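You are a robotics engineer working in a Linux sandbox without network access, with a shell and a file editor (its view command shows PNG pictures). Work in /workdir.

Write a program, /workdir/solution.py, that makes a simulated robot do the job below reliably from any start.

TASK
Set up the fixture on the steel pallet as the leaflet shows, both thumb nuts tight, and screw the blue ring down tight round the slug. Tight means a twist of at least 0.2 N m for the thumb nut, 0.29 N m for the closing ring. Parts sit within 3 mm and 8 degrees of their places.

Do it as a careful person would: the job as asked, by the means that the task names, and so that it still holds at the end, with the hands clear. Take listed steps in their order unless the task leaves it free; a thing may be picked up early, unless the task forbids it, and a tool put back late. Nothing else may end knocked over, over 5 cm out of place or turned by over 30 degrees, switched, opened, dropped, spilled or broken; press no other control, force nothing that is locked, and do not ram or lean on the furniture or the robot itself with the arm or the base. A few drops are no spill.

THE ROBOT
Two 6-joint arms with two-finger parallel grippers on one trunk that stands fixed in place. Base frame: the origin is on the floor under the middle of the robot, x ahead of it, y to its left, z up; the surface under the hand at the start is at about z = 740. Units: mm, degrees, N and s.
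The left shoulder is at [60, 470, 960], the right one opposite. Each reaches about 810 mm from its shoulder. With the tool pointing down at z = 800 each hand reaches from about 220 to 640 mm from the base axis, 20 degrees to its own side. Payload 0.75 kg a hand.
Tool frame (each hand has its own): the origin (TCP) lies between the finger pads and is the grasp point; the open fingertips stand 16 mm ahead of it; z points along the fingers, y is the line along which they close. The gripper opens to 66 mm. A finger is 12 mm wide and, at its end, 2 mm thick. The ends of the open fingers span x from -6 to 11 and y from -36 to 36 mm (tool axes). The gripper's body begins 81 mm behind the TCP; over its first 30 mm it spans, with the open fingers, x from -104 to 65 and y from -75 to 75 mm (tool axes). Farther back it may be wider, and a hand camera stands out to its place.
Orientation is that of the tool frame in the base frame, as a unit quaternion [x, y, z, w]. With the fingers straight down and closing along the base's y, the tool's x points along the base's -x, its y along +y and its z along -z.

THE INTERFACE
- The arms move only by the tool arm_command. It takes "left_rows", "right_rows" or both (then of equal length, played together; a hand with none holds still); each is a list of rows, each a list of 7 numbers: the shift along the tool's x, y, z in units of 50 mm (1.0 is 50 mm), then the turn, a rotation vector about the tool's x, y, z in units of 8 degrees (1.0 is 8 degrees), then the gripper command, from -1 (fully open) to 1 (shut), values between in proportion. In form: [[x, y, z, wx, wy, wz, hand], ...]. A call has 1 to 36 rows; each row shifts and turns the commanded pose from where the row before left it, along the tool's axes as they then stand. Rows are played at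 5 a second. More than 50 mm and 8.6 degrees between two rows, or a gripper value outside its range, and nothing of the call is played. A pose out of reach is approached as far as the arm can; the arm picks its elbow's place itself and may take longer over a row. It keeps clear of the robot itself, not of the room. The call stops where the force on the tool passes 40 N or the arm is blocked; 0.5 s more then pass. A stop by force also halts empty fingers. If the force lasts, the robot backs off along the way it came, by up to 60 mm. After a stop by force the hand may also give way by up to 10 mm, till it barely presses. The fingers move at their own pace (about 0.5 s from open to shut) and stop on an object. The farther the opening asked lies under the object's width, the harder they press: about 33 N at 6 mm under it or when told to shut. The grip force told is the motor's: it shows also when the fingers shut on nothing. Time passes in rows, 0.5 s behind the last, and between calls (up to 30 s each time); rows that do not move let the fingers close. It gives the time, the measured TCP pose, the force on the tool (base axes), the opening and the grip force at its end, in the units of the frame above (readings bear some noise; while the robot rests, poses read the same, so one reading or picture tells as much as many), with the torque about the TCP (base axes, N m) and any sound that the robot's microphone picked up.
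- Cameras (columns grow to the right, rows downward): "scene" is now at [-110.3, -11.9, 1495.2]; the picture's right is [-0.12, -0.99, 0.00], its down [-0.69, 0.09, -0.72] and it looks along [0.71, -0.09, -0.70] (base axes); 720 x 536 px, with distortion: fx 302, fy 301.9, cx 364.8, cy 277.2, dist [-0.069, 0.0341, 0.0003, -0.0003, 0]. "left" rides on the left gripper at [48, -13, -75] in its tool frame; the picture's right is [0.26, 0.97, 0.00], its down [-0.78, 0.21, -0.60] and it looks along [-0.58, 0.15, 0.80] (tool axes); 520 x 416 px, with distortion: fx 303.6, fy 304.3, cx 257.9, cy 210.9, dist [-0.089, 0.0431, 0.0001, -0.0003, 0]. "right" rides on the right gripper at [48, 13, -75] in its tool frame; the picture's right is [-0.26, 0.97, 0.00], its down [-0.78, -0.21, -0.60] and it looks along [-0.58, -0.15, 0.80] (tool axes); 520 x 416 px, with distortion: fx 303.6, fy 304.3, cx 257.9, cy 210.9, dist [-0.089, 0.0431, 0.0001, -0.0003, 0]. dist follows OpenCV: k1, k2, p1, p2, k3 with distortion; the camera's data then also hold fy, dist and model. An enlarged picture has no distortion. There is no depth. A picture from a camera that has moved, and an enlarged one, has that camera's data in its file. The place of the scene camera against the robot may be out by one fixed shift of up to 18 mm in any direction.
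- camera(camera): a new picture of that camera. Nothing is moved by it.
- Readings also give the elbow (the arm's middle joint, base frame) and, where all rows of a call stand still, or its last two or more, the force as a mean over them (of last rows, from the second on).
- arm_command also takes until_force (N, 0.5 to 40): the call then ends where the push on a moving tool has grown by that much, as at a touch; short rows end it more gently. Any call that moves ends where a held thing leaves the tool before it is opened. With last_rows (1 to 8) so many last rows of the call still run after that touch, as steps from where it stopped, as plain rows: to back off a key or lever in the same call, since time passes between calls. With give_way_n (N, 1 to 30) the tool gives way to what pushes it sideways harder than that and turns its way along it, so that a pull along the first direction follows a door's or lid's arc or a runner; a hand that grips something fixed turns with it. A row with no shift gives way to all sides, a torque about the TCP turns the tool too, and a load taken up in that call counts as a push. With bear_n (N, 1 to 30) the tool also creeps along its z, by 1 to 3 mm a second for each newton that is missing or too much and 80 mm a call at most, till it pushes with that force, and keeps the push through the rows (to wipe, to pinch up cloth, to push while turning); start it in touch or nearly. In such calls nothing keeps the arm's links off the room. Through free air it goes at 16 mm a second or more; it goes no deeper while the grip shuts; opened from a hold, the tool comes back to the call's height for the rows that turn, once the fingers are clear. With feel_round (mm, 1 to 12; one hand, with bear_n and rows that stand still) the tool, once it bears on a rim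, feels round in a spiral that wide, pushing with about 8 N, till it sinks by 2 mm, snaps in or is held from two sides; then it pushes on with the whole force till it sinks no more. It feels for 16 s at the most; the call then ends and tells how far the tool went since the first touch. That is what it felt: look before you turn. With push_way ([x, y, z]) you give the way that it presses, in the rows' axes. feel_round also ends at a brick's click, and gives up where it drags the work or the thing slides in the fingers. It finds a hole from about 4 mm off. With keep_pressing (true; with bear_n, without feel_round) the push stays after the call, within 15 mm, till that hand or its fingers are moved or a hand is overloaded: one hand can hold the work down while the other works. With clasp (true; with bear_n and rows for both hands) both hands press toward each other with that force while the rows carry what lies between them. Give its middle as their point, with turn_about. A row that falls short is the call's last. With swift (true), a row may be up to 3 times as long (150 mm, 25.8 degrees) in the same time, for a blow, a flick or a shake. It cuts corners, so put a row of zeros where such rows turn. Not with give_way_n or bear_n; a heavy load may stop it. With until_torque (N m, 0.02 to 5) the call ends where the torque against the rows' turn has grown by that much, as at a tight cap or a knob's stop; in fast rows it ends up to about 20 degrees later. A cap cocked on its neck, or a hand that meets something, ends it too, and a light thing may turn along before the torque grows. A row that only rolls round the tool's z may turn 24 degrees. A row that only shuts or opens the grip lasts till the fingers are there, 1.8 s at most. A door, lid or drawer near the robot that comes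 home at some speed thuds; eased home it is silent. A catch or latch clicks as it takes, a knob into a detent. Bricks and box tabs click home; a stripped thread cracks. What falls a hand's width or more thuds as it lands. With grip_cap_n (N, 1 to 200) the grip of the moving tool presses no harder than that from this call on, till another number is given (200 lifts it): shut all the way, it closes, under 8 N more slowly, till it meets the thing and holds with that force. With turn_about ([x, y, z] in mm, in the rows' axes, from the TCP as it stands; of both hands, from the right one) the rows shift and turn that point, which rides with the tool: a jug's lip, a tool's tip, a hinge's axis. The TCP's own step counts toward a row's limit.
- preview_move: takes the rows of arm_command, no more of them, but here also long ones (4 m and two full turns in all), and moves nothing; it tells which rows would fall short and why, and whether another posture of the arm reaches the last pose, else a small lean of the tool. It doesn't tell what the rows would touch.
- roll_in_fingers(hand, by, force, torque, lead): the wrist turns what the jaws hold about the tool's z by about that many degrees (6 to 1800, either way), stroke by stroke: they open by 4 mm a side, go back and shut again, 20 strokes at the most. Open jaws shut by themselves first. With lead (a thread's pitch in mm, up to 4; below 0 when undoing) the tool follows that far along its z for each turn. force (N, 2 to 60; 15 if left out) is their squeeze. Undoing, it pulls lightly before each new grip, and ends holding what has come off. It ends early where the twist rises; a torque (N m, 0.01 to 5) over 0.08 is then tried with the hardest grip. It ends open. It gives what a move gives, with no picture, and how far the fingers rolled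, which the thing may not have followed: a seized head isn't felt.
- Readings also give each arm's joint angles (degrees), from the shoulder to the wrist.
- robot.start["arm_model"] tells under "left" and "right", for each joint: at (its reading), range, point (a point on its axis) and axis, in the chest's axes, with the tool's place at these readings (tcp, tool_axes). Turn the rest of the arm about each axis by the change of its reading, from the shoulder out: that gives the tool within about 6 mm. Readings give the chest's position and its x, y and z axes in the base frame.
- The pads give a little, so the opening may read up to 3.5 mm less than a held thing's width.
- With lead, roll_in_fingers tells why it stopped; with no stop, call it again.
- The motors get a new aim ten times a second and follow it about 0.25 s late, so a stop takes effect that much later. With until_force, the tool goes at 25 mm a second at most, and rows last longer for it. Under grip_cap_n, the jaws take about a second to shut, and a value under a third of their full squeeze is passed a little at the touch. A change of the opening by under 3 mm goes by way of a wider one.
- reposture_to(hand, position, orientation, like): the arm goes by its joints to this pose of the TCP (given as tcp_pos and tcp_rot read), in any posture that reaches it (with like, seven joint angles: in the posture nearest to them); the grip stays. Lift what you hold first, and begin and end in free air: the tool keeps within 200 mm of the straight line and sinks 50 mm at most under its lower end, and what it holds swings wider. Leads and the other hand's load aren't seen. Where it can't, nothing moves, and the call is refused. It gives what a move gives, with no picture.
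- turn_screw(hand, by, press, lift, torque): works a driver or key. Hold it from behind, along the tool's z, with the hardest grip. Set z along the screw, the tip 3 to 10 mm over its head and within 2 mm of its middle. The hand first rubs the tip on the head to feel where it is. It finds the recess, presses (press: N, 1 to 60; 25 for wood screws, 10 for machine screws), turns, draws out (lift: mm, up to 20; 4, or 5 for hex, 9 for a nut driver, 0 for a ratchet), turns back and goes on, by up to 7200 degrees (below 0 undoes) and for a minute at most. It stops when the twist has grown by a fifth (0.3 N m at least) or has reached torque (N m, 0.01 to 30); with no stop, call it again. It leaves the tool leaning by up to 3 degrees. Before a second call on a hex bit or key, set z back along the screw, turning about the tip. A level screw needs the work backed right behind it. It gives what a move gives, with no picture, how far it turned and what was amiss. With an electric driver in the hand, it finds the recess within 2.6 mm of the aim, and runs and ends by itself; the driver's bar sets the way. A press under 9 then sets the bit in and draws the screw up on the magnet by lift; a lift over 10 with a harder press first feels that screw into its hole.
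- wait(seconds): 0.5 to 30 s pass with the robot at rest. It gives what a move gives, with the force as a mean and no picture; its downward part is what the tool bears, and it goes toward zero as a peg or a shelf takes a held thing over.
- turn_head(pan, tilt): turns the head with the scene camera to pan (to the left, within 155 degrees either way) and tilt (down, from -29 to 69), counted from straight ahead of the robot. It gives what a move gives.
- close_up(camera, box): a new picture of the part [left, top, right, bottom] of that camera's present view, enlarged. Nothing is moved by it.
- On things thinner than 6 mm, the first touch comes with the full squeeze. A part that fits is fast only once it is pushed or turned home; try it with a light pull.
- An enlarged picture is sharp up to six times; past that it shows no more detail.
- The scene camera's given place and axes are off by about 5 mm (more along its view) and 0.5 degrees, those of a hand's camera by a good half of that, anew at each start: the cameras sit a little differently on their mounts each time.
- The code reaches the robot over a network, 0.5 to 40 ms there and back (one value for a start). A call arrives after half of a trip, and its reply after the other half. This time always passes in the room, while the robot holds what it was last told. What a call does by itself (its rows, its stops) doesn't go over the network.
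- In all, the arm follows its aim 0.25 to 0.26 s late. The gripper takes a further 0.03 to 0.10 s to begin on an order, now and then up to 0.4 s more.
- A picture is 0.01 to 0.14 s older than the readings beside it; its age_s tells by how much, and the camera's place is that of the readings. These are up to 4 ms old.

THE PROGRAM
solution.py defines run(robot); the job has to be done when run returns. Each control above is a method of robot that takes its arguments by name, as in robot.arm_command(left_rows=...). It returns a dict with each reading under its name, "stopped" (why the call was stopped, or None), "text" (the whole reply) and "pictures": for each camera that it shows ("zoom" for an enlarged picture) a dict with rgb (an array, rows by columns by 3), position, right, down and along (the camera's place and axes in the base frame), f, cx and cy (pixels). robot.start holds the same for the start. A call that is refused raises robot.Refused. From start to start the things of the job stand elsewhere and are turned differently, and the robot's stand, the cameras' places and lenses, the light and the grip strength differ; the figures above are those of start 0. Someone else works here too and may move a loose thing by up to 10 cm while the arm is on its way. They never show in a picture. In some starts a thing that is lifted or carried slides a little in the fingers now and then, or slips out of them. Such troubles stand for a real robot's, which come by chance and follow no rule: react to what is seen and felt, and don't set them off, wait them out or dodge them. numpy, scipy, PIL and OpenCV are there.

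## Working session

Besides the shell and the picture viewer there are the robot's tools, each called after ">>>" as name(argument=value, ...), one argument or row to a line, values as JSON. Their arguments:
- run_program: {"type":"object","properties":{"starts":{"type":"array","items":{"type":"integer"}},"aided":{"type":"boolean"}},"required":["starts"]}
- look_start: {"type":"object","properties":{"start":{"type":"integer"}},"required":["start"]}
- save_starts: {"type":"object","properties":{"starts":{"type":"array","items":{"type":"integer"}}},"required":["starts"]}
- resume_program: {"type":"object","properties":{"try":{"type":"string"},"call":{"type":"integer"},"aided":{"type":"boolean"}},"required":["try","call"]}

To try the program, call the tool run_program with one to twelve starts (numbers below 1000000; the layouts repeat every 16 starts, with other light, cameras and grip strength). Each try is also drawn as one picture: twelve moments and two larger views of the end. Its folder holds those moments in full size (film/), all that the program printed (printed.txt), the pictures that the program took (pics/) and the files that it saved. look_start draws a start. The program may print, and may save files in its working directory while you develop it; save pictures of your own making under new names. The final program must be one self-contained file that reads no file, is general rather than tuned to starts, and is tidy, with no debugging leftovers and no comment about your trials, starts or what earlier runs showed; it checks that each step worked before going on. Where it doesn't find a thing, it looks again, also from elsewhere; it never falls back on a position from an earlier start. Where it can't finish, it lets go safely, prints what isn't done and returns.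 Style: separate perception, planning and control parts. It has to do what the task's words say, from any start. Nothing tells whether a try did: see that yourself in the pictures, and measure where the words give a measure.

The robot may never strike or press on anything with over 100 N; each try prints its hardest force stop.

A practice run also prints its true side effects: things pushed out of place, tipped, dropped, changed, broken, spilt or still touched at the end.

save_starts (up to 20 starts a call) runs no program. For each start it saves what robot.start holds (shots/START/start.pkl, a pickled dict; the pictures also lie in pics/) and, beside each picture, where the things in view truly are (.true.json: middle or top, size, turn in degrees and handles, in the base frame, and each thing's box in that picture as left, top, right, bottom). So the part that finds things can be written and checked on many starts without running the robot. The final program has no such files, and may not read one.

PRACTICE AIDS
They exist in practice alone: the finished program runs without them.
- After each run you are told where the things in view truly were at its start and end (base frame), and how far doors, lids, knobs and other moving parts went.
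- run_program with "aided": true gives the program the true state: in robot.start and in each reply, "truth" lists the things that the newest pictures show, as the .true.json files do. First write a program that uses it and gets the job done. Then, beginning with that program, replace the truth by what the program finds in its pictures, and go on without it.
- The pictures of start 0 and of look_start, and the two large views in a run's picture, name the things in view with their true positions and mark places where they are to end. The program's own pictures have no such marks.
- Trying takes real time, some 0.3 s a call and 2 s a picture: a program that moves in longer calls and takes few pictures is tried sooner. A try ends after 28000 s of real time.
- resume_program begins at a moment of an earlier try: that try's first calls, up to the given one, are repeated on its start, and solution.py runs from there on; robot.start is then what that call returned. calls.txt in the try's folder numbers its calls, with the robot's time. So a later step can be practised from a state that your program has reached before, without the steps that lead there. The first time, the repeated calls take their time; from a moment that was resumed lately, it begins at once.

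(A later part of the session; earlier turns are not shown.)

```bash
cd /workdir; cat src/e_world.py
```

```text
class World:
    """What the robot knows of the bench, and the looking that keeps it true.

    The pallet fixes the frame: the scene camera is set by it, and the arms learn where they
    are in it from what their cameras see.
    """

    WORK_AREA = np.array([(205, -430, 750), (205, 470, 750), (690, -430, 770), (690, 470, 770)], float)
    KIT = ('riser', 'chuck', 'ring', 'slug', 'jaw', 'jaw', 'nut', 'nut', 'pin', 'pin')

    def __init__(self, link):
        self.link = link
        self.pallet = self.board = self.terrain = self.scene_pose = None
        self.bodies, self.refuted = [], []
        self.random = np.random.default_rng(0)

    @property
    def fixture(self):
        """The pallet with all that has been fitted to it."""
        return [self.pallet] + [body for body in self.bodies if body.kind in self.KIT and not body.loose]

    # ---- the scene camera

    def scene_view(self, point, zoom=6.0):
        view = self.link.close_up('scene', zoom, carry(inverse(self.scene_pose), point))
        view.pose = self.scene_pose
        return view

    def mosaic(self, columns=3, rows=2, widen=1.0):
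        """A sharp picture of the whole work area."""
        ways = carry(inverse(self.scene_pose), self.WORK_AREA)
        ways = ways[:, :2] / ways[:, 2:]
        middle, span = (ways.max(0) + ways.min(0)) / 2, np.ptp(ways, axis=0) * widen
        lens = self.link.robot.start['pictures']['scene']
        full = np.array(lens['rgb'].shape[1::-1]) / lens['f']
        zoom = min(6.0, *(0.95 * full * (columns, rows) / span))
        grid = itertools.product(np.arange(rows) - (rows - 1) / 2, np.arange(columns) - (columns - 1) / 2)
        tiles = [self.link.close_up('scene', zoom, np.r_[middle + 0.93 * full / zoom * (i, j), 1]) for j, i in grid]
        view = stitch(tiles, 1500)
        view.pose = self.scene_pose
        return view

    def find_kit(self, pan, tilt, widen):
        """Turns the head to the bench, and finds the pallet and the board; gives the picture."""
        self.link.call('turn_head', pan=pan, tilt=tilt)
        self.scene_pose = self.link.close_up('scene').pose
        view = self.mosaic(round(3 * widen), round(2 * widen), widen)
        found = locate_kit(view)
        if found:
            self.pallet, self.board = found
            self.scene_pose, self.bodies = view.pose, list(found)
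            self.pallet.seen = agreement([view], self.pallet, self.bodies)[0]
            return view

    def survey(self, view, seats=()):
        """Brings the world up to date with a picture of the whole bench; parts may be in these seats."""
        finder = Finder(view, self.board, self.refuted)
        self.find_pallet(finder)
        for body in [body for body in self.bodies if body.loose or body.kind == 'holder']:
            if agreement([view], body, self.bodies)[0] < 0.8 * body.seen:
                self.bodies.remove(body)
        if not any(body.kind == 'holder' for body in self.bodies):
            self.admit(view, *finder.find('holder', self.bodies), 0.5)
        for seat in seats:
            if seat.kind in self.missing() and not any(seat.guides(body) for body in self.bodies):
                self.admit(view, *finder.find_in(seat, self.bodies), 0.5)
        for kind in self.missing():
            self.admit(view, *finder.find(kind, self.bodies), 0.36)
        self.terrain = Terrain(finder, self.bodies)

    def find_pallet(self, finder):
        """Finds the pallet anew, should it have been moved."""
        pallet = self.pallet
        if agreement([finder.view], pallet, self.bodies)[0] < 0.6 * pallet.seen:
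            score, found = finder.find('pallet', [self.board])
            if score > CLEAR_SCORE['pallet'] and found.axis[2] > 0.999:
                yaw = wrapped(bearing(found.pose[:3, 0]) - bearing(pallet.pose[:3, 0]), 180)
                self.pallet_freedom(3).move(np.r_[(found.middle - pallet.middle)[:2], 0, 0, 0, np.radians(yaw)])
        fit([finder.view], self.fixture, [self.pallet_freedom(3)], self.bodies)

    def pallet_freedom(self, sigma):
        return Freedom(self.fixture, self.pallet.middle, spread((sigma, sigma, 0.001), (0.001, 0.001, 0.6 * sigma)))

    def follow_pallet(self, view, others):
        """Follows a slight push of the pallet in a picture of the scene camera."""
        fixture, freedom = self.fixture, self.pallet_freedom(3)
        before, home = support([view], fixture, others), freedom.state()
        for _, move in best_shifts(view, fixture, others, 15):
            freedom.move(np.r_[levelled(move, self.pallet.middle - view.eye), 0, 0, 0])
            fit([view], fixture, [self.pallet_freedom(3)], others)
            if support([view], fixture, others) < 1.15 * before + 10:
                freedom.restore(home)

    def admit(self, view, score, body, least):
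        """Notes a thing that was found, if its score is high enough."""
        if score > least:
            body.seen = agreement([view], body, self.bodies)[0]
            self.bodies.append(body)
            if body.kind in self.KIT:
                self.put(body, 1.5)

    def refute(self, body):
        """Forgets a part, and makes the next survey doubt its pose."""
        self.bodies.remove(body)
        self.refuted.append(body)

    def missing(self):
        kinds = list(self.KIT)
        for body in self.bodies:
            if body.kind in kinds:
                kinds.remove(body.kind)
        return kinds

    def put(self, body, sigma):
        """Notes a loose part, whose place is known to so many mm."""
        body.sigma = spread(sigma, 300 / body.shape.radius) if body.tilted else spread((sigma, sigma, 0.3), (0.2, 0.2, 3))
        body.loose = True

    # ---- the hand cameras

    def calibrate_camera(self, arm):
        """Finds how the hand's camera truly sits, by the edges of the fingers at two openings."""
        shots = []
        for opening in (14.0, 46.0):
            arm.set_opening(opening)
            shots.append((self.link.close_up(arm.side), arm.bodies(np.eye(4))[:2]))
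        best = (-1.0, arm.mount)
        for offset in [0 * Z] + [sign * 3.0 * axis for axis in (X, Y) for sign in (-1, 1)]:
            for view, _ in shots:
                view.pose = shift(offset) @ arm.mount
            freedom = Freedom([view for view, _ in shots], arm.mount[:3, 3] + offset, spread(2.5, 0.3))
            freedom.twist[:3] = offset
            pairs = [(view, finger, fingers) for view, fingers in shots for finger in fingers]
            fit_pairs(pairs, [freedom], ((3, 5),) + WIDE)
            best = max(best, (sum(Trace(*pair).support() for pair in pairs), shots[0][0].pose), key=lambda entry: entry[0])
        arm.mount = best[1]

    def look(self, arm, focus, zoom=2.2, overhead=False, suspect=None):
        """Corrects the arm, its load and the parts in view by new pictures round a point."""
        camera = arm.pose @ arm.mount
        views = [self.link.close_up(arm.side)]
        if zoom:
            views.append(self.link.close_up(arm.side, zoom, carry(inverse(camera), focus)))
        for view in views:
            view.pose = camera
        return Sighting(self, arm, views, [self.scene_view(focus)] if overhead else [], suspect)

    def confirm(self, arm, part):
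        """Looks at a loose part with a hand's camera, and makes sure where it is and which way up."""
        former, noted = arm.calibration.doubted(), part.pose
        sighting = self.look(arm, part.middle, overhead=part.tilted, suspect=part)
        deepest = max(4.0, overlap(part, self.bodies) + 1)
        if part.tilted:
            sighting.settle(part, deepest)
        elif sighting.share(part) < 0.72:
            sighting.seek(part, sighting.nearby(part), deepest)
        sighting.turn_over(part)
        if part.kind in ROUND_KINDS:  # no picture tells their turn about their own axis
            part.pose = frame((swing(noted[:3, 2], part.axis) @ noted)[:3, :3], part.pose[:3, 3])
        if sighting.share(part) < (0.68 if part.kind in PLATES else 0.57 if part.tilted else 0.5):
            self.refute(part)
            arm.calibration = former
            raise Setback(f'the {part.kind} is not where it was')

    def scan(self, arm):
        """Looks for the missing parts in the wide picture of a hand's camera."""
        sighting = self.look(arm, self.pallet.middle, zoom=None)
        finder = Finder(sighting.views[0], self.board, self.refuted)
        for kind in self.missing():
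            self.admit(finder.view, *finder.find(kind, self.bodies + sighting.gripper), 0.45)

    # ---- room to move

    def clearance(self, points, margins, skip=()):
        """By how much the points keep their margins from everything; 25 mm is the most that is told."""
        gaps = np.minimum(self.terrain.clearance(points), trunk_distance(points))
        low = points[:, 2] < BOARD_Z + 140
        for body in self.bodies:
            if body not in skip and low.any():
                near = low & (np.linalg.norm(points - body.middle, axis=1) < body.shape.radius + 35)
                if near.any():
                    gaps[near] = np.minimum(gaps[near], body.distance(points[near]))
        return min(25.0, float((gaps - margins).min()))


class Sighting:
    """Pictures from one pose of a hand, fitted together with all that they show."""

    def __init__(self, world, arm, views, overhead, suspect=None):
        self.world, self.arm, self.views, self.overhead = world, arm, views, overhead
        self.gripper = arm.bodies(arm.pose)
        self.others = world.bodies + self.gripper
        self.riders = views + self.gripper + [arm.load] * bool(arm.load)
        self.things = [body for body in world.bodies if body is not arm.load
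                       and any(len(Trace(view, body, self.others)) > 5 for view in views[:1] + overhead)]
        for view in overhead:
            world.follow_pallet(view, self.others)
        if arm.load:
            self.seek_load()
        self.align([body for body in self.things if body is not suspect])
        self.refine()

    def shown(self, bodies):
        """How much of the bodies' edges the wide picture should show."""
        return sum(Trace(self.views[0], body, self.others).weights.sum() for body in bodies)

    def quality(self, bodies):
        """The share of the bodies' edges that the wide picture confirms; too few edges tell nothing."""
        return (support(self.views[:1], bodies, self.others) + 6) / (self.shown(bodies) + 10)

    def search(self, calibration, trials, bodies):
        """The hand's freedom, and its state where the bodies best match the wide picture."""
        view, hand = self.views[0], Freedom(self.riders, self.arm.pose[:3, 3], calibration.doubt(self.arm.q))
        traces = [trace for trace in (Trace(view, body, self.others) for body in bodies) if len(trace)]
        home = hand.state()
        best = (-np.inf, home)
        for twist in [np.zeros(6)] + (best_twists(view, traces, hand, trials, self.world.random) if traces else []):
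            if best[0] == -np.inf or norm((twist - best[1][1]) / spread(1.5, 0.5)) > 1:
                hand.move(twist)
                fit([view], bodies, [hand], self.others, WIDE[:4])
                merit = support([view], bodies, self.others) - 0.5 * hand.surprise()
                best = max(best, (merit, hand.state()), key=lambda entry: entry[0])
                hand.restore(home)
        return hand, best[1]

    def align(self, landmarks):
        """Moves the hand to where the wide picture best matches.

        A suspect part has a say in that only if little of the fixture is in view. If the match
        is poor, the calibration may be wrong; only the landmarks can tell that.
        """
        arm = self.arm
        sigma = np.sqrt(np.diag(arm.calibration.doubt(arm.q))) / spread(4.0, 1.0)
        bodies = landmarks if self.shown([body for body in self.world.fixture if body in landmarks]) > 70 else self.things
        self.hand, state = self.search(arm.calibration, int(np.clip(40 * (sigma ** 2).sum(), 10, 250)), bodies)
        home = self.hand.state()
        self.hand.restore(state)
        if self.quality(landmarks) < 0.6:
            least = 1.15 * support(self.views[:1], landmarks, self.others) + 8
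            self.hand.restore(home)
            doubted = arm.calibration.doubted()
            hand, other = self.search(doubted, 250, landmarks)
            hand.restore(other)
            if support(self.views[:1], landmarks, self.others) - 0.5 * hand.surprise() > least and self.quality(landmarks) > 0.56:
                arm.calibration, self.hand, state = doubted, hand, other
            self.hand.restore(state)

    def refine(self):
        arm, load, tool = self.arm, self.arm.load, self.gripper[2]
        freedoms = [self.hand] + [Freedom([body], body.middle, body.sigma) for body in self.things if body.sigma is not None]
        for view in self.overhead:
            freedoms += [Freedom([view], view.eye, spread(0.3, 0.001)), self.world.pallet_freedom(0.4)]
        if load:
            freedoms.append(Freedom([load], carry(tool.pose, 9 * Z), load.sigma, tool.pose[:3, :3]))
        fit(self.views + self.overhead, self.things + [load] * bool(load), freedoms, self.others, WIDE[1:])
        arm.calibration.learn(arm.q, self.hand.twist, self.hand.covariance)
        if load:
            arm.hold = inverse(tool.pose) @ load.pose

    def seek_load(self):
        """Finds the held part in the fingers, where it may have slid or turned."""
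        load, tool = self.arm.load, self.gripper[2].pose
        start, best = load.pose, (-1.0, load.pose)
        slips = [shift(size * way) for size in (3.5, 7) for way in (Z, X, -X, -Z)]
        slips += [turn(Y, sign * angle, 9 * Z) for angle in (7, 15, 25, 38) for sign in (-1, 1)]
        for slip in [np.eye(4)] + slips:
            load.pose = tool @ slip @ inverse(tool) @ start
            fit(self.views, [load], [Freedom([load], carry(tool, 9 * Z), load.sigma, tool[:3, :3])], self.others, WIDE[:4])
            best = max(best, (self.merit(load, self.views), load.pose), key=lambda entry: entry[0])
            if self.share(load) > 0.77:
                return
        load.pose = best[1]

    def nearby(self, part):
        """Poses that a level part may have instead of the one noted."""
        view, found = self.views[0], []
        others = [body for body in self.others if body is not part]
        for step in [0] if part.kind in ROUND_KINDS else range(-3, 4):
            trial = part.at(turn(Z, step * 250 / part.shape.radius, part.middle) @ part.pose)
            for score, move in best_shifts(view, [trial], others, 25, 4, 1.5):
                found.append((score, shift(levelled(move, part.middle - view.eye)) @ trial.pose))
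        return [pose for _, pose in sorted(found, key=lambda entry: -entry[0])[:4]]

    def settle(self, part, deepest):
        """Searches for the pose of a tilted part, of whose distance and turn the scene camera tells little."""
        eye, random = self.world.scene_pose[:3, 3], self.world.random
        grounds = grounds_among([body for body in self.world.bodies if body is not part])
        way = unit(part.middle - eye)
        for sigma in (15, 8, 4):
            if self.share(part) > 0.8:
                return
            twists = sigma * np.c_[np.outer(random.normal(size=90), way), random.normal(0, 0.45 / part.shape.radius, (90, 3))]
            poses = [screw(twist, part.middle) @ part.pose for twist in twists]
            if sigma == 15:
                for stance in stances(part.kind, 0) + stances(part.kind, 1):
                    poses += rest_poses(part.at(shift(part.middle) @ stance @ shift(-part.shape.middle)), eye, grounds)[:1]
            self.seek(part, self.likeliest(part, [part.pose], 25, 1) + self.likeliest(part, poses, 10, 8), deepest)

    def likeliest(self, part, poses, reach, count):
        """Those of some rough poses that best match the wide picture when they are shifted across it."""
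        view, found = self.views[0], []
        others = [body for body in self.others if body is not part]
        for trial in map(part.at, poses):
            for score, move in best_shifts(view, [trial], others, reach, 1, 1.2):
                found.append((score * len(Trace(view, trial)) ** 0.3, shift(move) @ trial.pose))
        return [pose for _, pose in sorted(found, key=lambda entry: -entry[0])[:count]]

    def merit(self, part, views):
        return support(views, [part], self.others) * agreement(views, part, self.others)[0]

    def seek(self, part, poses, deepest=np.inf, sigma=None, margin=1.1):
        """Gives a part the best of some poses, each fitted to the pictures, that lie no deeper than this in other things."""
        views = self.views + self.overhead
        best = (margin * self.merit(part, views), part.pose)
        for part.pose in poses:
            fit(views, [part], [Freedom([part], part.middle, part.sigma if sigma is None else sigma)], self.others)
            if overlap(part, self.world.bodies) < deepest:
                best = max(best, (self.merit(part, views), part.pose), key=lambda entry: entry[0])
        part.pose = best[1]

    def turn_over(self, part):
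        """Turns a part end for end if the pictures fit better so; tells whether they do."""
        axis = part.axis
        if part.kind in ('nut', 'jaw', 'ring'):
            poses = [part.pose @ turn(Y, 180, (HEIGHT[part.kind] / 2 + rise) * Z) for rise in (0, 2.5)]
            self.seek(part, poses, sigma=spread(2.5, 3.0), margin=1.25 if axis[2] > 0.95 else 1.1)
        if part is self.arm.load:
            self.arm.hold = inverse(self.gripper[2].pose) @ part.pose
        return part.axis @ axis < 0

    def share(self, body):
        """The share of a body's edges in view that the hand's pictures confirm."""
        return agreement(self.views, body, self.others)[0]
```

```bash
cd /workdir; cat src/h_plan.py
```

```text
# =====================================================================================
# PLANNING
# =====================================================================================

TIP, FINGER_END = 16.0, 1.7
DOWNWARD = turn(Y, 180)
SAFE_TILTS = dict(pin=(), slug=(8,), nut=(10, 20), ring=(15, 30), chuck=(15, 30), riser=(15, 30), jaw=())


class Grasp:
    """A way to hold a part: the tool's pose in the part's frame, and the width between the pads.

    The fingers' middle line crosses the anchor, so deep behind their tips, and leans about the
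    closing line. A pinch takes a lying part by its end faces, from the side of y that its sign tells.
    The part may be left tipped, to settle by itself into the stance named; tips are such poses.
    Only a firm grasp holds it steadily enough to go into its seat.
    """

    def __init__(self, kind, anchor, depth, yaw, lean, width, cost, pinch=0):
        middle = 0.5 if kind in ('nut', 'ring') else 2.0
        self.pose = (shift(anchor) @ turn(X, -90 * pinch) @ turn(Z, yaw) @ turn(Y, lean) @ DOWNWARD
                     @ shift(-middle, 0, depth - TIP))
        self.width, self.lean, self.depth = width, lean, depth
        self.cost = cost + abs(lean) / 60 + (min(abs(lean), 50) / 45) ** 2
        self.opening = min(width + 13, Arm.FULL_OPENING)
        self.firm = abs(lean) < 36 if kind in PLATES else kind != 'jaw' or yaw % 90 == 0
        if pinch and kind == 'jaw':
            self.stance, self.tilts = 'on its back', np.array([0, 45, -45, 85, -85, 95, -95])
            self.tips = np.array([shift(JAW_RADIUS * np.radians(tilt) * X) @ turn(Z, tilt) for tilt in self.tilts])
        else:
            safe = [tilt for tilt in SAFE_TILTS[kind] if abs(lean) - tilt > 20]
            self.stance, self.tilts = 'upright', np.array([42, 55] if pinch else [0] + safe)
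            skin = SHAPES[kind].skin
            turns = [turn(X if pinch else np.sign(lean) * heading(yaw + 90), -tilt) for tilt in self.tilts]
            edges = [skin[carry(tip, skin)[:, 2].argmin()] for tip in turns]
            self.tips = np.array([shift(edge) @ tip @ shift(-edge) for tip, edge in zip(turns, edges)])


def make_grasps(kind):
    """The grasps of a part; a nut, a ring or a jaw may have to be taken from its underside."""
    leans = [sign * lean for lean in (0, 5, 10, 15, 20, 27, 35, 42, 48) for sign in (1, -1)][1:]
    steep = [sign * lean for lean in (55, 62, 75, 90, 105, 120, 132, 138, 150, 165, 180) for sign in (1, -1)][:-1]
    table = dict(
        pin=(10.0, [0], leans + steep[:8], [((0, 0, 30), 7, 0), ((0, 0, 29), 3, 0.5), ((0, 0, 28), 0.5, 1.0)]),
        slug=(25.0, [0], leans + steep[:8], [((0, 0, 49), 7, 0), ((0, 0, 42), 7, 0.3), ((0, 0, 42), 3, 0.7)]),
        nut=(26.0, [0], leans + steep, [((0, 0, 11), 6.5, 0), ((0, 0, 11), 4, 0.4), ((0, 0, 13), 4, 0.6), ((0, 0, 11), 2, 0.9)]),
        ring=(58.0, [0], leans + steep, [((0, 0, 16), 7, 0), ((0, 0, 19), 5, 0.4)]),
        chuck=(46.0, range(0, 180, 15), leans + steep[:4], [((0, 0, 24), 7, 0)]),
        riser=(56.0, [0], leans + steep[:8], [((0, 0, 8), 5.5, 0), ((0, 0, 8), 3, 0.4)]),
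        jaw=(36.0, [90, -90], leans + steep, [((0, 2.5, 34), 7, 0), ((0, 2.5, 30), 3, 0.4)]))
    width, yaws, leans, anchors = table[kind]
    grasps = [Grasp(kind, np.array(anchor) - (kind == 'jaw' and abs(lean) > 90) * (2 * anchor[2] - HEIGHT[kind]) * Z,
                    depth, yaw, lean, width, cost) for anchor, depth, cost in anchors for yaw in yaws for lean in leans]
    return grasps + make_odd_grasps(kind)


def make_odd_grasps(kind):
    """The grasps for a plate that stands on edge, and for a jaw that lies on its face or askew on its back."""
    length = HEIGHT[kind]
    if kind == 'jaw':
        skewed = [Grasp(kind, (0, 4, 34), 7, yaw, sign * lean, 36.0, 1.0)
                  for yaw in (75, -75, 105, -105) for lean in (42, 48, 62, 75, 90, 105) for sign in (1, -1)]
        return skewed + [Grasp(kind, (0, 15, length / 2), 6, yaw, lean, length, 1.0, pinch=1)
                         for yaw in (0, 180) for lean in (0, 20, -20, 35, -35, 42, -42, 48, -48, 65, -65, 85, -85)]
    return [Grasp(kind, (0, -21, length / 2), 7, 0, lean, length, 1.0, pinch=-1)
            for lean in (0, 20, -20, 35, -35) * (kind in PLATES)]


def make_symmetries(kind):
    """The motions that leave a part as it is."""
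    step = 15 if kind in ROUND_KINDS else 360 if kind == 'jaw' else 180
    flips = [np.eye(4)] + [turn(X, 180, Z * HEIGHT[kind] / 2)] * (kind in ('pin', 'slug', 'riser'))
    return [flip @ turn(Z, yaw) for flip in flips for yaw in range(0, 360, step)]


GRASPS = {kind: make_grasps(kind) for kind in HEIGHT}
SLIDING_GRASPS = dict(
    riser=[Grasp('riser', (x, 0, 8), 4, 0, lean, 56.0, abs(x) / 60) for x in (-62, -45, 0, 45, 62) for lean in (0, 20, -20, 35, -35, 48, -48)],
    chuck=[grasp for grasp in GRASPS['chuck'] if abs(grasp.lean) in (0, 20, 35, 48)])
SYMMETRIES = {kind: np.array(make_symmetries(kind)) for kind in HEIGHT}


@functools.lru_cache(64)
def hand_points(opening, outermost=False):
    """Points on the gripper and the margin that each should keep; the margins grow toward the wrist."""
    fingers = [FINGERS[side].skin + side * (opening / 2 + FINGER_END) * Y for side in (-1, 1)]
    points = np.vstack(fingers + [SHAPES['palm'].skin])
    if outermost:
        points = points[ConvexHull(points).vertices]
    return points, 0.6 + 0.055 * (TIP - points[:, 2])


def resting(part, pose):
    """The pose at which a part so turned rests on the board, with its middle over that origin."""
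    pose = pose @ shift(-part.shape.middle)
    return shift(Z * (BOARD_Z - part.at(pose).skin[:, 2].min())) @ pose


def settled(part, pose):
    """The pose that a part takes when it is left on the board."""
    skin, back, axis = part.at(pose).skin, pose[:3, 1], pose[:3, 2]
    if axis[2] > 0.5:
        return swing(axis, Z, skin[skin[:, 2].argmin()]) @ pose
    if part.kind == 'jaw' and axis[2] > -0.5 and back[2] < 0.4:
        way = JAW_RADIUS * np.arccos(-back[2]) * unit(back * (1, 1, 0))
        return shift(way) @ swing(back, -Z, pose[:3, 3]) @ pose
    return pose


class Planner:
    """Chooses grasps, resting places and paths."""

    APPROACH, SQUEEZE = 42.0, 2.0

    def __init__(self, world):
        self.world, self.shunned = world, []

    def strain(self, arm, poses, rise, kind=None):
        """How awkward it is for the arm to be at each pose and to lift such a part from it; infinite if it can't."""
        bare = arm.calibration.bare(poses)
        slack = np.minimum(arm.chain.slack(bare), arm.chain.slack(shift(Z * rise) @ bare))
        q = arm.chain.solve(bare)
        _, _, bend, twist, pitch, roll = np.moveaxis(q, -1, 0)
        lean = np.degrees(np.arccos(np.clip(-bare[..., 2, 2], -1, 1)))
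        able = (slack > 2) & (lean < 53) & (bend < 150) & (pitch > 22) & (pitch < 118) & (abs(twist) < 80) & (abs(roll) < 163)
        cost = 1.5 * (1 - slack / 30).clip(0) ** 2 + (roll / 200) ** 2 + (twist / 70) ** 2 + (lean / 60) ** 2
        if kind in PLATES:
            burden = arm.chain.burden(q) * dict(chuck=1.0, riser=0.97)[kind]
            able, cost = able & (burden < 0.997), cost + 3 * ((burden - 0.952) / 0.041).clip(0) ** 2
        for other, pose in self.shunned:
            if other is arm:
                apart = np.abs(poses - pose)[..., :3, :] / (0.25, 0.25, 0.25, 15)
                cost = cost + 1.5 * (apart.max((-2, -1)) < 1)
        return np.where(able, cost, np.inf)

    @staticmethod
    def reaches(arm, pose):
        """Whether the arm gets to a pose, however awkwardly."""
        return arm.chain.slack(arm.calibration.bare(pose)) > -3 and angle_between(pose[:3, 2], -Z) < 60

    def room(self, pose, opening, part):
        """How much room the open hand has to spare at a pose and on its way there."""
        room = np.inf
        for back, outermost in ((0, True), (0, False), (15, False), (self.APPROACH, False)):
            if room > -self.SQUEEZE:
                points, margins = hand_points(opening, outermost)
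                room = min(room, self.world.clearance(carry(pose @ shift(-back * Z), points), margins, [part]))
        return room

    def crowding(self, pose, opening, part):
        """A cost for want of room; the hand gives up its margins only as a last resort."""
        room = self.room(pose, opening, part)
        return np.inf if room <= -self.SQUEEZE else 1.2 * max(0.0, 1 - room / 5) ** 2 + (room < 0) * (5 - 2 * room)

    def easiest(self, part, tools, strains, opening):
        """The cost and the index of the easiest of some poses of the tool at a part."""
        best = (np.inf, None)
        for k in np.argsort(strains):
            if strains[k] >= best[0]:
                break
            cost = strains[k] + self.crowding(tools[k], opening, part)
            if cost < best[0]:
                best = (cost, k)
        return best

    def has_room(self, part, pose, room):
        """Whether a part at a pose would keep so far from all things but the board."""
        skin, skip = part.at(pose).skin, [part, self.world.board]
        return self.world.clearance(skin + 25 * Z, room, skip) >= 0 and all(
            body.distance(skin).min() >= room for body in self.world.bodies
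            if body not in skip and norm(body.middle - skin.mean(0)) < body.shape.radius + part.shape.radius + room)

    def free_spots(self, part, count):
        """Upright poses of a part on the board with room round them, those nearest to the pallet first."""
        world, spots = self.world, []
        half = BOARD_SIZE / 2 - 30
        grid = [(x, y, 0) for x in np.arange(-half[0], half[0], 20) for y in np.arange(-half[1], half[1], 20)]
        points = sorted(carry(world.board.pose, grid), key=lambda p: norm(p - world.pallet.pose[:3, 3]) + 0.4 * p[0])
        yaws = (0,) if part.kind in ROUND_KINDS else (0, 90, 45, 135)
        for point, yaw, room in ((p, yaw, room) for room in (24, 12) for p in points for yaw in yaws):
            if len(spots) < count and all(norm(point - spot[:3, 3]) > 55 for spot in spots):
                pose = frame(world.board.pose[:3, :3], point) @ turn(Z, yaw)
                overhang = (np.abs(carry(inverse(world.board.pose), part.at(pose).skin)[:, :2]) - BOARD_SIZE / 2).max()
                if overhang < -10 and self.has_room(part, pose, room):
                    spots.append(pose)
        return spots

    def transfer(self, part, seats):
        """The next move on the cheapest way of a part to one of the seats; it may end at a resting place."""
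        search = Search(self, part, seats)
        best = search.solve()
        if best.cost > Search.RESTAGING + 0.5:
            spots = self.free_spots(part, 22)
            yaws = range(0, 360, 45) if part.kind == 'jaw' else (0,)
            best = search.solve('upright', [spot @ turn(Z, yaw) for spot in spots[:12] for yaw in yaws])
            stances = [('upright', 0)] if part.kind in PLATES else [('on its back', -90)]
            stances += [('on its head', 180)] * bool(part.axis[2] < -0.3 and part.kind not in PLATES)
            stances += [('on its face', 90)] * bool(part.kind == 'jaw' and part.pose[2, 1] > 0.7)
            for role, tilt in stances:
                if best.cost > 3 * Search.RESTAGING:
                    poses = [resting(part, spot @ turn(Z, yaw) @ turn(X, tilt)) for spot in spots for yaw in range(0, 360, 30)]
                    best = search.solve(role, [pose for pose in poses if self.has_room(part, pose, 5)])
        if part.kind in PLATES and best.cost > 3.5 * Search.RESTAGING:
            slide = self.slide(part)
            return slide if slide.arm else best
        return best

    def slide(self, part):
        """A short slide that frees a plate which can't be lifted where it lies."""
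        best, spins, board = Transfer(np.inf), SYMMETRIES[part.kind], [self.world.board]
        moves = [shift(length * heading(angle)) for length in (30, 55) for angle in range(0, 360, 30)]
        moves = [move for move in moves if self.has_room(part, move @ part.pose, 8)
                 and self.has_room(part, between(np.eye(4), move, 0.4) @ part.pose, 0)
                 and overlap(part.at(move @ part.pose), board) < overlap(part, board) + 12 * (abs(part.axis[2]) < 0.99) + 2]
        for arm, grasp, start in itertools.product(self.world.link.arms, SLIDING_GRASPS[part.kind], part.pose @ spins):
            tool = start @ grasp.pose
            cost = grasp.cost + self.strain(arm, tool, 15)
            if moves and cost < best.cost:
                cost += self.crowding(tool, grasp.opening, part)
            if moves and cost < best.cost:
                tools = np.array(moves) @ tool
                strains = np.minimum(self.strain(arm, tools, 15, part.kind), self.strain(arm, tools, 15) + 5)
                extra, k = self.easiest(part, tools, strains, grasp.opening)
                if cost + extra < best.cost:
                    best = Transfer(cost + extra, arm, grasp, start, moves[k] @ start, slides=True)
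        return best

    def refuge(self, arm):
        """A pose on the board at which the arm can leave its load: upright, or else as it is."""
        part = arm.load
        spots = self.free_spots(part, 8)
        yaws = range(0, 360, 180 if part.kind in PLATES else 30)
        for stance in (np.eye(4), swing(part.pose[2, :3], Z)) * bool(spots):
            poses = np.array([resting(part, spot @ turn(Z, yaw) @ stance) for spot in spots for yaw in yaws])
            tools = poses @ inverse(arm.hold)
            k = self.easiest(part, tools, self.strain(arm, tools, 20, part.kind), round(arm.grip_width + 9))[1]
            if k is not None:
                return poses[k]

    def strokes(self, part):
        """The arm, the grasp and the poses of an upright part through which one stroke turns it farthest."""
        poses = np.array([part.pose @ turn(Z, yaw) for yaw in range(0, 360, 5)])
        best = (0, None, None, None)
        for grasp, arm in itertools.product(GRASPS[part.kind], self.world.link.arms):
            if abs(grasp.lean) <= 20 and grasp.depth > 6:
                tools = poses @ grasp.pose
                rolls = arm.chain.solve(arm.calibration.bare(tools))[:, 5]
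                able = np.isfinite(self.strain(arm, tools, 12)) & (np.abs(rolls) < 153)
                order = np.array([k for k in np.argsort(rolls) if able[k]], int)
                run = max(np.split(order, np.flatnonzero(np.diff(rolls[order]) > 9) + 1), key=len)
                merit = len(run) / (1 + abs(grasp.lean) / 15)
                if merit > best[0] and all(self.room(tool, grasp.width + 9, part) > 0 for tool in tools[run[::4]]):
                    best = (merit, arm, grasp, poses[run])
        return best[1:]

    def route(self, arm, goal):
        """A path of the joints to a pose, no higher than it needs to be; None if there is none."""
        points, margins = hand_points(round(max(arm.opening, arm.width)))
        if arm.load:
            skin = carry(arm.hold, arm.load.shape.skin)
            points, margins = np.vstack([points, skin]), np.r_[margins, np.full(len(skin), 6.0 * (arm.load.kind in PLATES))]

        def is_free(pose):
            return self.world.clearance(carry(pose, points), margins + 12, [arm.load]) >= 0

        ends = [arm.pose, goal]
        lows = [carry(end, points)[:, 2].min() for end in ends]
        for tuck, level in itertools.product((0, 70), min(lows) + np.arange(0, 260, 15)):
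            tops = []
            for end, low in zip(ends, lows):
                inward = unit((arm.chain.shoulder - end[:3, 3]) * (1, 1, 0))
                tops.append(shift(Z * max(0.0, level - low) + tuck * inward * (level - low > 60)) @ end)
            distance, angle = gap(*tops)
            joints = np.linspace(*map(arm.calibration.solve, tops), int(max(distance / 14, angle / 3.5)) + 2)
            crossing = [arm.calibration.pose(q) for q in joints]
            if distance < 8 and angle < 4 or all(map(is_free, crossing)):
                if arm.load and not tuck:
                    crossing = self.lowered(arm, crossing, ends, is_free)
                up = arm.line(crossing[0], 30) if gap(ends[0], crossing[0])[0] > 1 else []
                down = arm.line(goal, 25, crossing[-1]) if gap(goal, crossing[-1])[0] > 1 else []
                return up + arm.through(crossing, 26 if arm.load else 38) + down

    @staticmethod
    def lowered(arm, crossing, ends, is_free):
        """A level crossing, lowered wherever there is room, so that a load has little way to fall."""
        spare = np.zeros(len(crossing))
        for k, pose in enumerate(crossing):
            for drop in range(6, int(pose[2, 3] - min(end[2, 3] for end in ends)), 6):
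                lower = shift(-drop * Z) @ pose
                if arm.chain.slack(arm.calibration.bare(lower)) < 2 or not is_free(lower):
                    break
                spare[k] = drop
        for k, end in zip((0, -1), ends):
            spare[k] = min(spare[k], max(0.0, crossing[k][2, 3] - end[2, 3]))
        along = np.cumsum([0.0] + [gap(a, b)[0] for a, b in zip(crossing, crossing[1:])])
        drops = (spare + 2.0 * (np.abs(along - along[:, None]) - 16).clip(0)).min(1)
        return [shift(-drop * Z) @ pose for drop, pose in zip(drops, crossing)]


class Transfer:
    """A plan to move a part once: to a seat, or to a resting place if that is None."""

    def __init__(self, cost, arm=None, grasp=None, start=None, end=None, seat=None, slides=False):
        self.cost, self.arm, self.grasp, self.start, self.end = cost, arm, grasp, start, end
        self.seat, self.slides = seat, slides


class Search:
    """Finds the cheapest chain of up to four moves that brings a part to a seat.

    Two tables tell, for each stop and each hold, what it costs to pick the part up there and to
    place it there. They begin as lower bounds, and are made exact where the cheapest chain runs.
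    """

    PICK, PLACE = 0, 1
    RESTAGING = 2.2

    def __init__(self, planner, part, seats):
        self.planner, self.part, self.seats = planner, part, seats
        self.holds = list(itertools.product(planner.world.link.arms, GRASPS[part.kind]))
        self.stops, self.chosen = [], {}
        self.costs = np.zeros((2, 0, len(self.holds)))
        self.add('start', [part.pose])
        self.add('seat', [seat.pose for seat in seats])

    def options(self, action, role, poses, hold):
        """For each of the poses, those that come to the same, and what they cost if nothing is near."""
        (arm, grasp), same, extra = hold, SYMMETRIES[self.part.kind], 0.0
        if action == self.PLACE:
            same = same[same[:, 2, 2] > 0]
            if role == grasp.stance:
                same, extra = (same[:, None] @ grasp.tips).reshape(-1, 4, 4), np.tile(np.abs(grasp.tilts) / 25, len(same))
        options = np.array(poses)[:, None] @ same
        tools = options @ grasp.pose
        points, margins = hand_points(grasp.opening, True)
        lowest = (tools[..., 2, :3] @ points.T - margins).min(-1) + tools[..., 2, 3]
        able = (lowest > (BENCH_Z if role == 'start' else BOARD_Z)) & (grasp.firm or role != 'seat')
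        strains = self.planner.strain(arm, tools, self.seats[0].hover if role == 'seat' else 18, self.part.kind)
        return options, np.where(able, strains + extra, np.inf)

    def add(self, role, poses):
        costs = np.full((2, len(poses), len(self.holds)), np.inf)
        for action in dict(start=[self.PICK], seat=[self.PLACE]).get(role, [self.PICK, self.PLACE]):
            for k, hold in enumerate(self.holds):
                costs[action, :, k] = self.options(action, role, poses, hold)[1].min(1)
        self.stops += [(role, pose) for pose in poses]
        self.costs = np.concatenate([self.costs, costs], 1)

    def make_exact(self, action, stop, k):
        (role, pose), grasp = self.stops[stop], self.holds[k][1]
        (options,), (strains,) = self.options(action, role, [pose], self.holds[k])
        opening = grasp.opening if action == self.PICK else grasp.width + 7
        self.costs[action, stop, k], best = self.planner.easiest(self.part, options @ grasp.pose, strains, opening)
        self.chosen[action, stop, k] = None if best is None else options[best]

    def cheapest_chain(self):
        """The cost of the cheapest chain by the tables, and the entries that it runs through."""
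        done = np.array([role == 'seat' for role, _ in self.stops])
        grasps = np.array([grasp.cost for _, grasp in self.holds])
        to_go, layers = np.where(done, 0, np.inf), []
        for _ in range(4):
            placing = self.costs[self.PLACE] + to_go[:, None]
            moving = self.costs[self.PICK] + grasps + placing.min(0)
            to_go = np.where(done, 0, moving.min(1) + self.RESTAGING)
            layers.append((moving.argmin(1), placing.argmin(0)))
        entries, stop = [], 0
        for holds, ends in reversed(layers):
            if not done[stop]:
                entries += [(self.PICK, stop, holds[stop]), (self.PLACE, ends[holds[stop]], holds[stop])]
                stop = ends[holds[stop]]
        return to_go[0] - self.RESTAGING, entries

    def solve(self, role=None, poses=()):
        """The first move of the cheapest chain, after more stops have been added."""
        if poses:
            self.add(role, poses)
        while True:
            cost, entries = self.cheapest_chain()
            if not np.isfinite(cost):
                return Transfer(np.inf)
            rough = [entry for entry in entries if entry not in self.chosen]
            if not rough:
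                _, stop, k = entries[1]
                seat = self.seats[stop - 1] if self.stops[stop][0] == 'seat' else None
                return Transfer(cost, *self.holds[k], self.chosen[entries[0]], self.chosen[entries[1]], seat)
            self.make_exact(*rough[0])


class Seat:
    """Where a part belongs on the pallet, and the heights over the pallet's foot on its way there.

    The part's foot is clear of everything at top, meets its guide at entry, and slides freely down to
    rest. From there a threaded part is screwed down till it takes a twist, in N m.
    """

    def __init__(self, name, kind, pallet, place, entry, top=None, rest=None, twist=None):
        z = place[2, 3]
        self.name, self.kind, self.pallet, self.place, self.twist = name, kind, pallet, place, twist
        self.entry, self.hover, self.rest = entry - z, (top or entry) + 13 - z, (rest or z) - z
        self.part = self.borne = None

    @property
    def pose(self):
        return self.pallet.pose @ self.place

    @property
    def finished(self):
        return self.part is not None and (self.twist is None or self.borne is not None)

    @property
    def fault(self):
        if not self.finished:
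            return f'{self.name} is not tight' if self.part else f'{self.name} is not in place'
        if self.twist and self.borne < self.twist:
            return f'{self.name} may not be tight, as the fingers slip on it at {self.borne:.2f} N m'

    def height(self, part):
        """How far a part is above the seat."""
        return (part.middle - carry(self.pose, part.shape.middle))[2]

    def guides(self, part):
        """Whether a part is in this seat's guide, at whatever height."""
        aside = (part.middle - carry(self.pose, part.shape.middle))[:2]
        return part.kind == self.kind and norm(aside) < 4 and self.height(part) < self.entry + 3

    def holds(self, part):
        """Whether a part has gone in as far as it slides."""
        upright = np.max((part.pose @ SYMMETRIES[self.kind])[:, 2, 2]) > np.cos(np.radians(6))
        return self.guides(part) and upright and self.height(part) < self.rest + 3.2


def make_seats(pallet):
    """The seats in the leaflet's order, in groups within which the order is free."""
    chuck = PALLET_TOP + RISER_TOP
    flange, boss = chuck + FLANGE_TOP, chuck + BOSS_TOP
    floor = boss - BORE_DEPTH
    slug_top = floor + HEIGHT['slug']
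    return [
        [Seat('a dowel pin', 'pin', pallet, shift(x, 0, PALLET_TOP - PIN_DEPTH), PALLET_TOP) for x in (-PIN_X, PIN_X)],
        [Seat('the riser', 'riser', pallet, shift(PALLET_TOP * Z), STUD_TOP)],
        [Seat('the chuck body', 'chuck', pallet, shift(chuck * Z), STUD_TOP)],
        [Seat('a thumb nut', 'nut', pallet, shift(x, 0, flange), STUD_TOP, rest=flange + 8.0, twist=0.2)
         for x in (-STUD_X, STUD_X)],
        [Seat('a soft jaw', 'jaw', pallet, shift(floor * Z) @ turn(Z, yaw), boss) for yaw in (0, 180)],
        [Seat('the slug', 'slug', pallet, shift(floor * Z), floor + HEIGHT['jaw'])],
        [Seat('the ring', 'ring', pallet, shift(RING_Z * Z), slug_top - 26, top=slug_top, rest=RING_Z + 6, twist=0.29)]]
```

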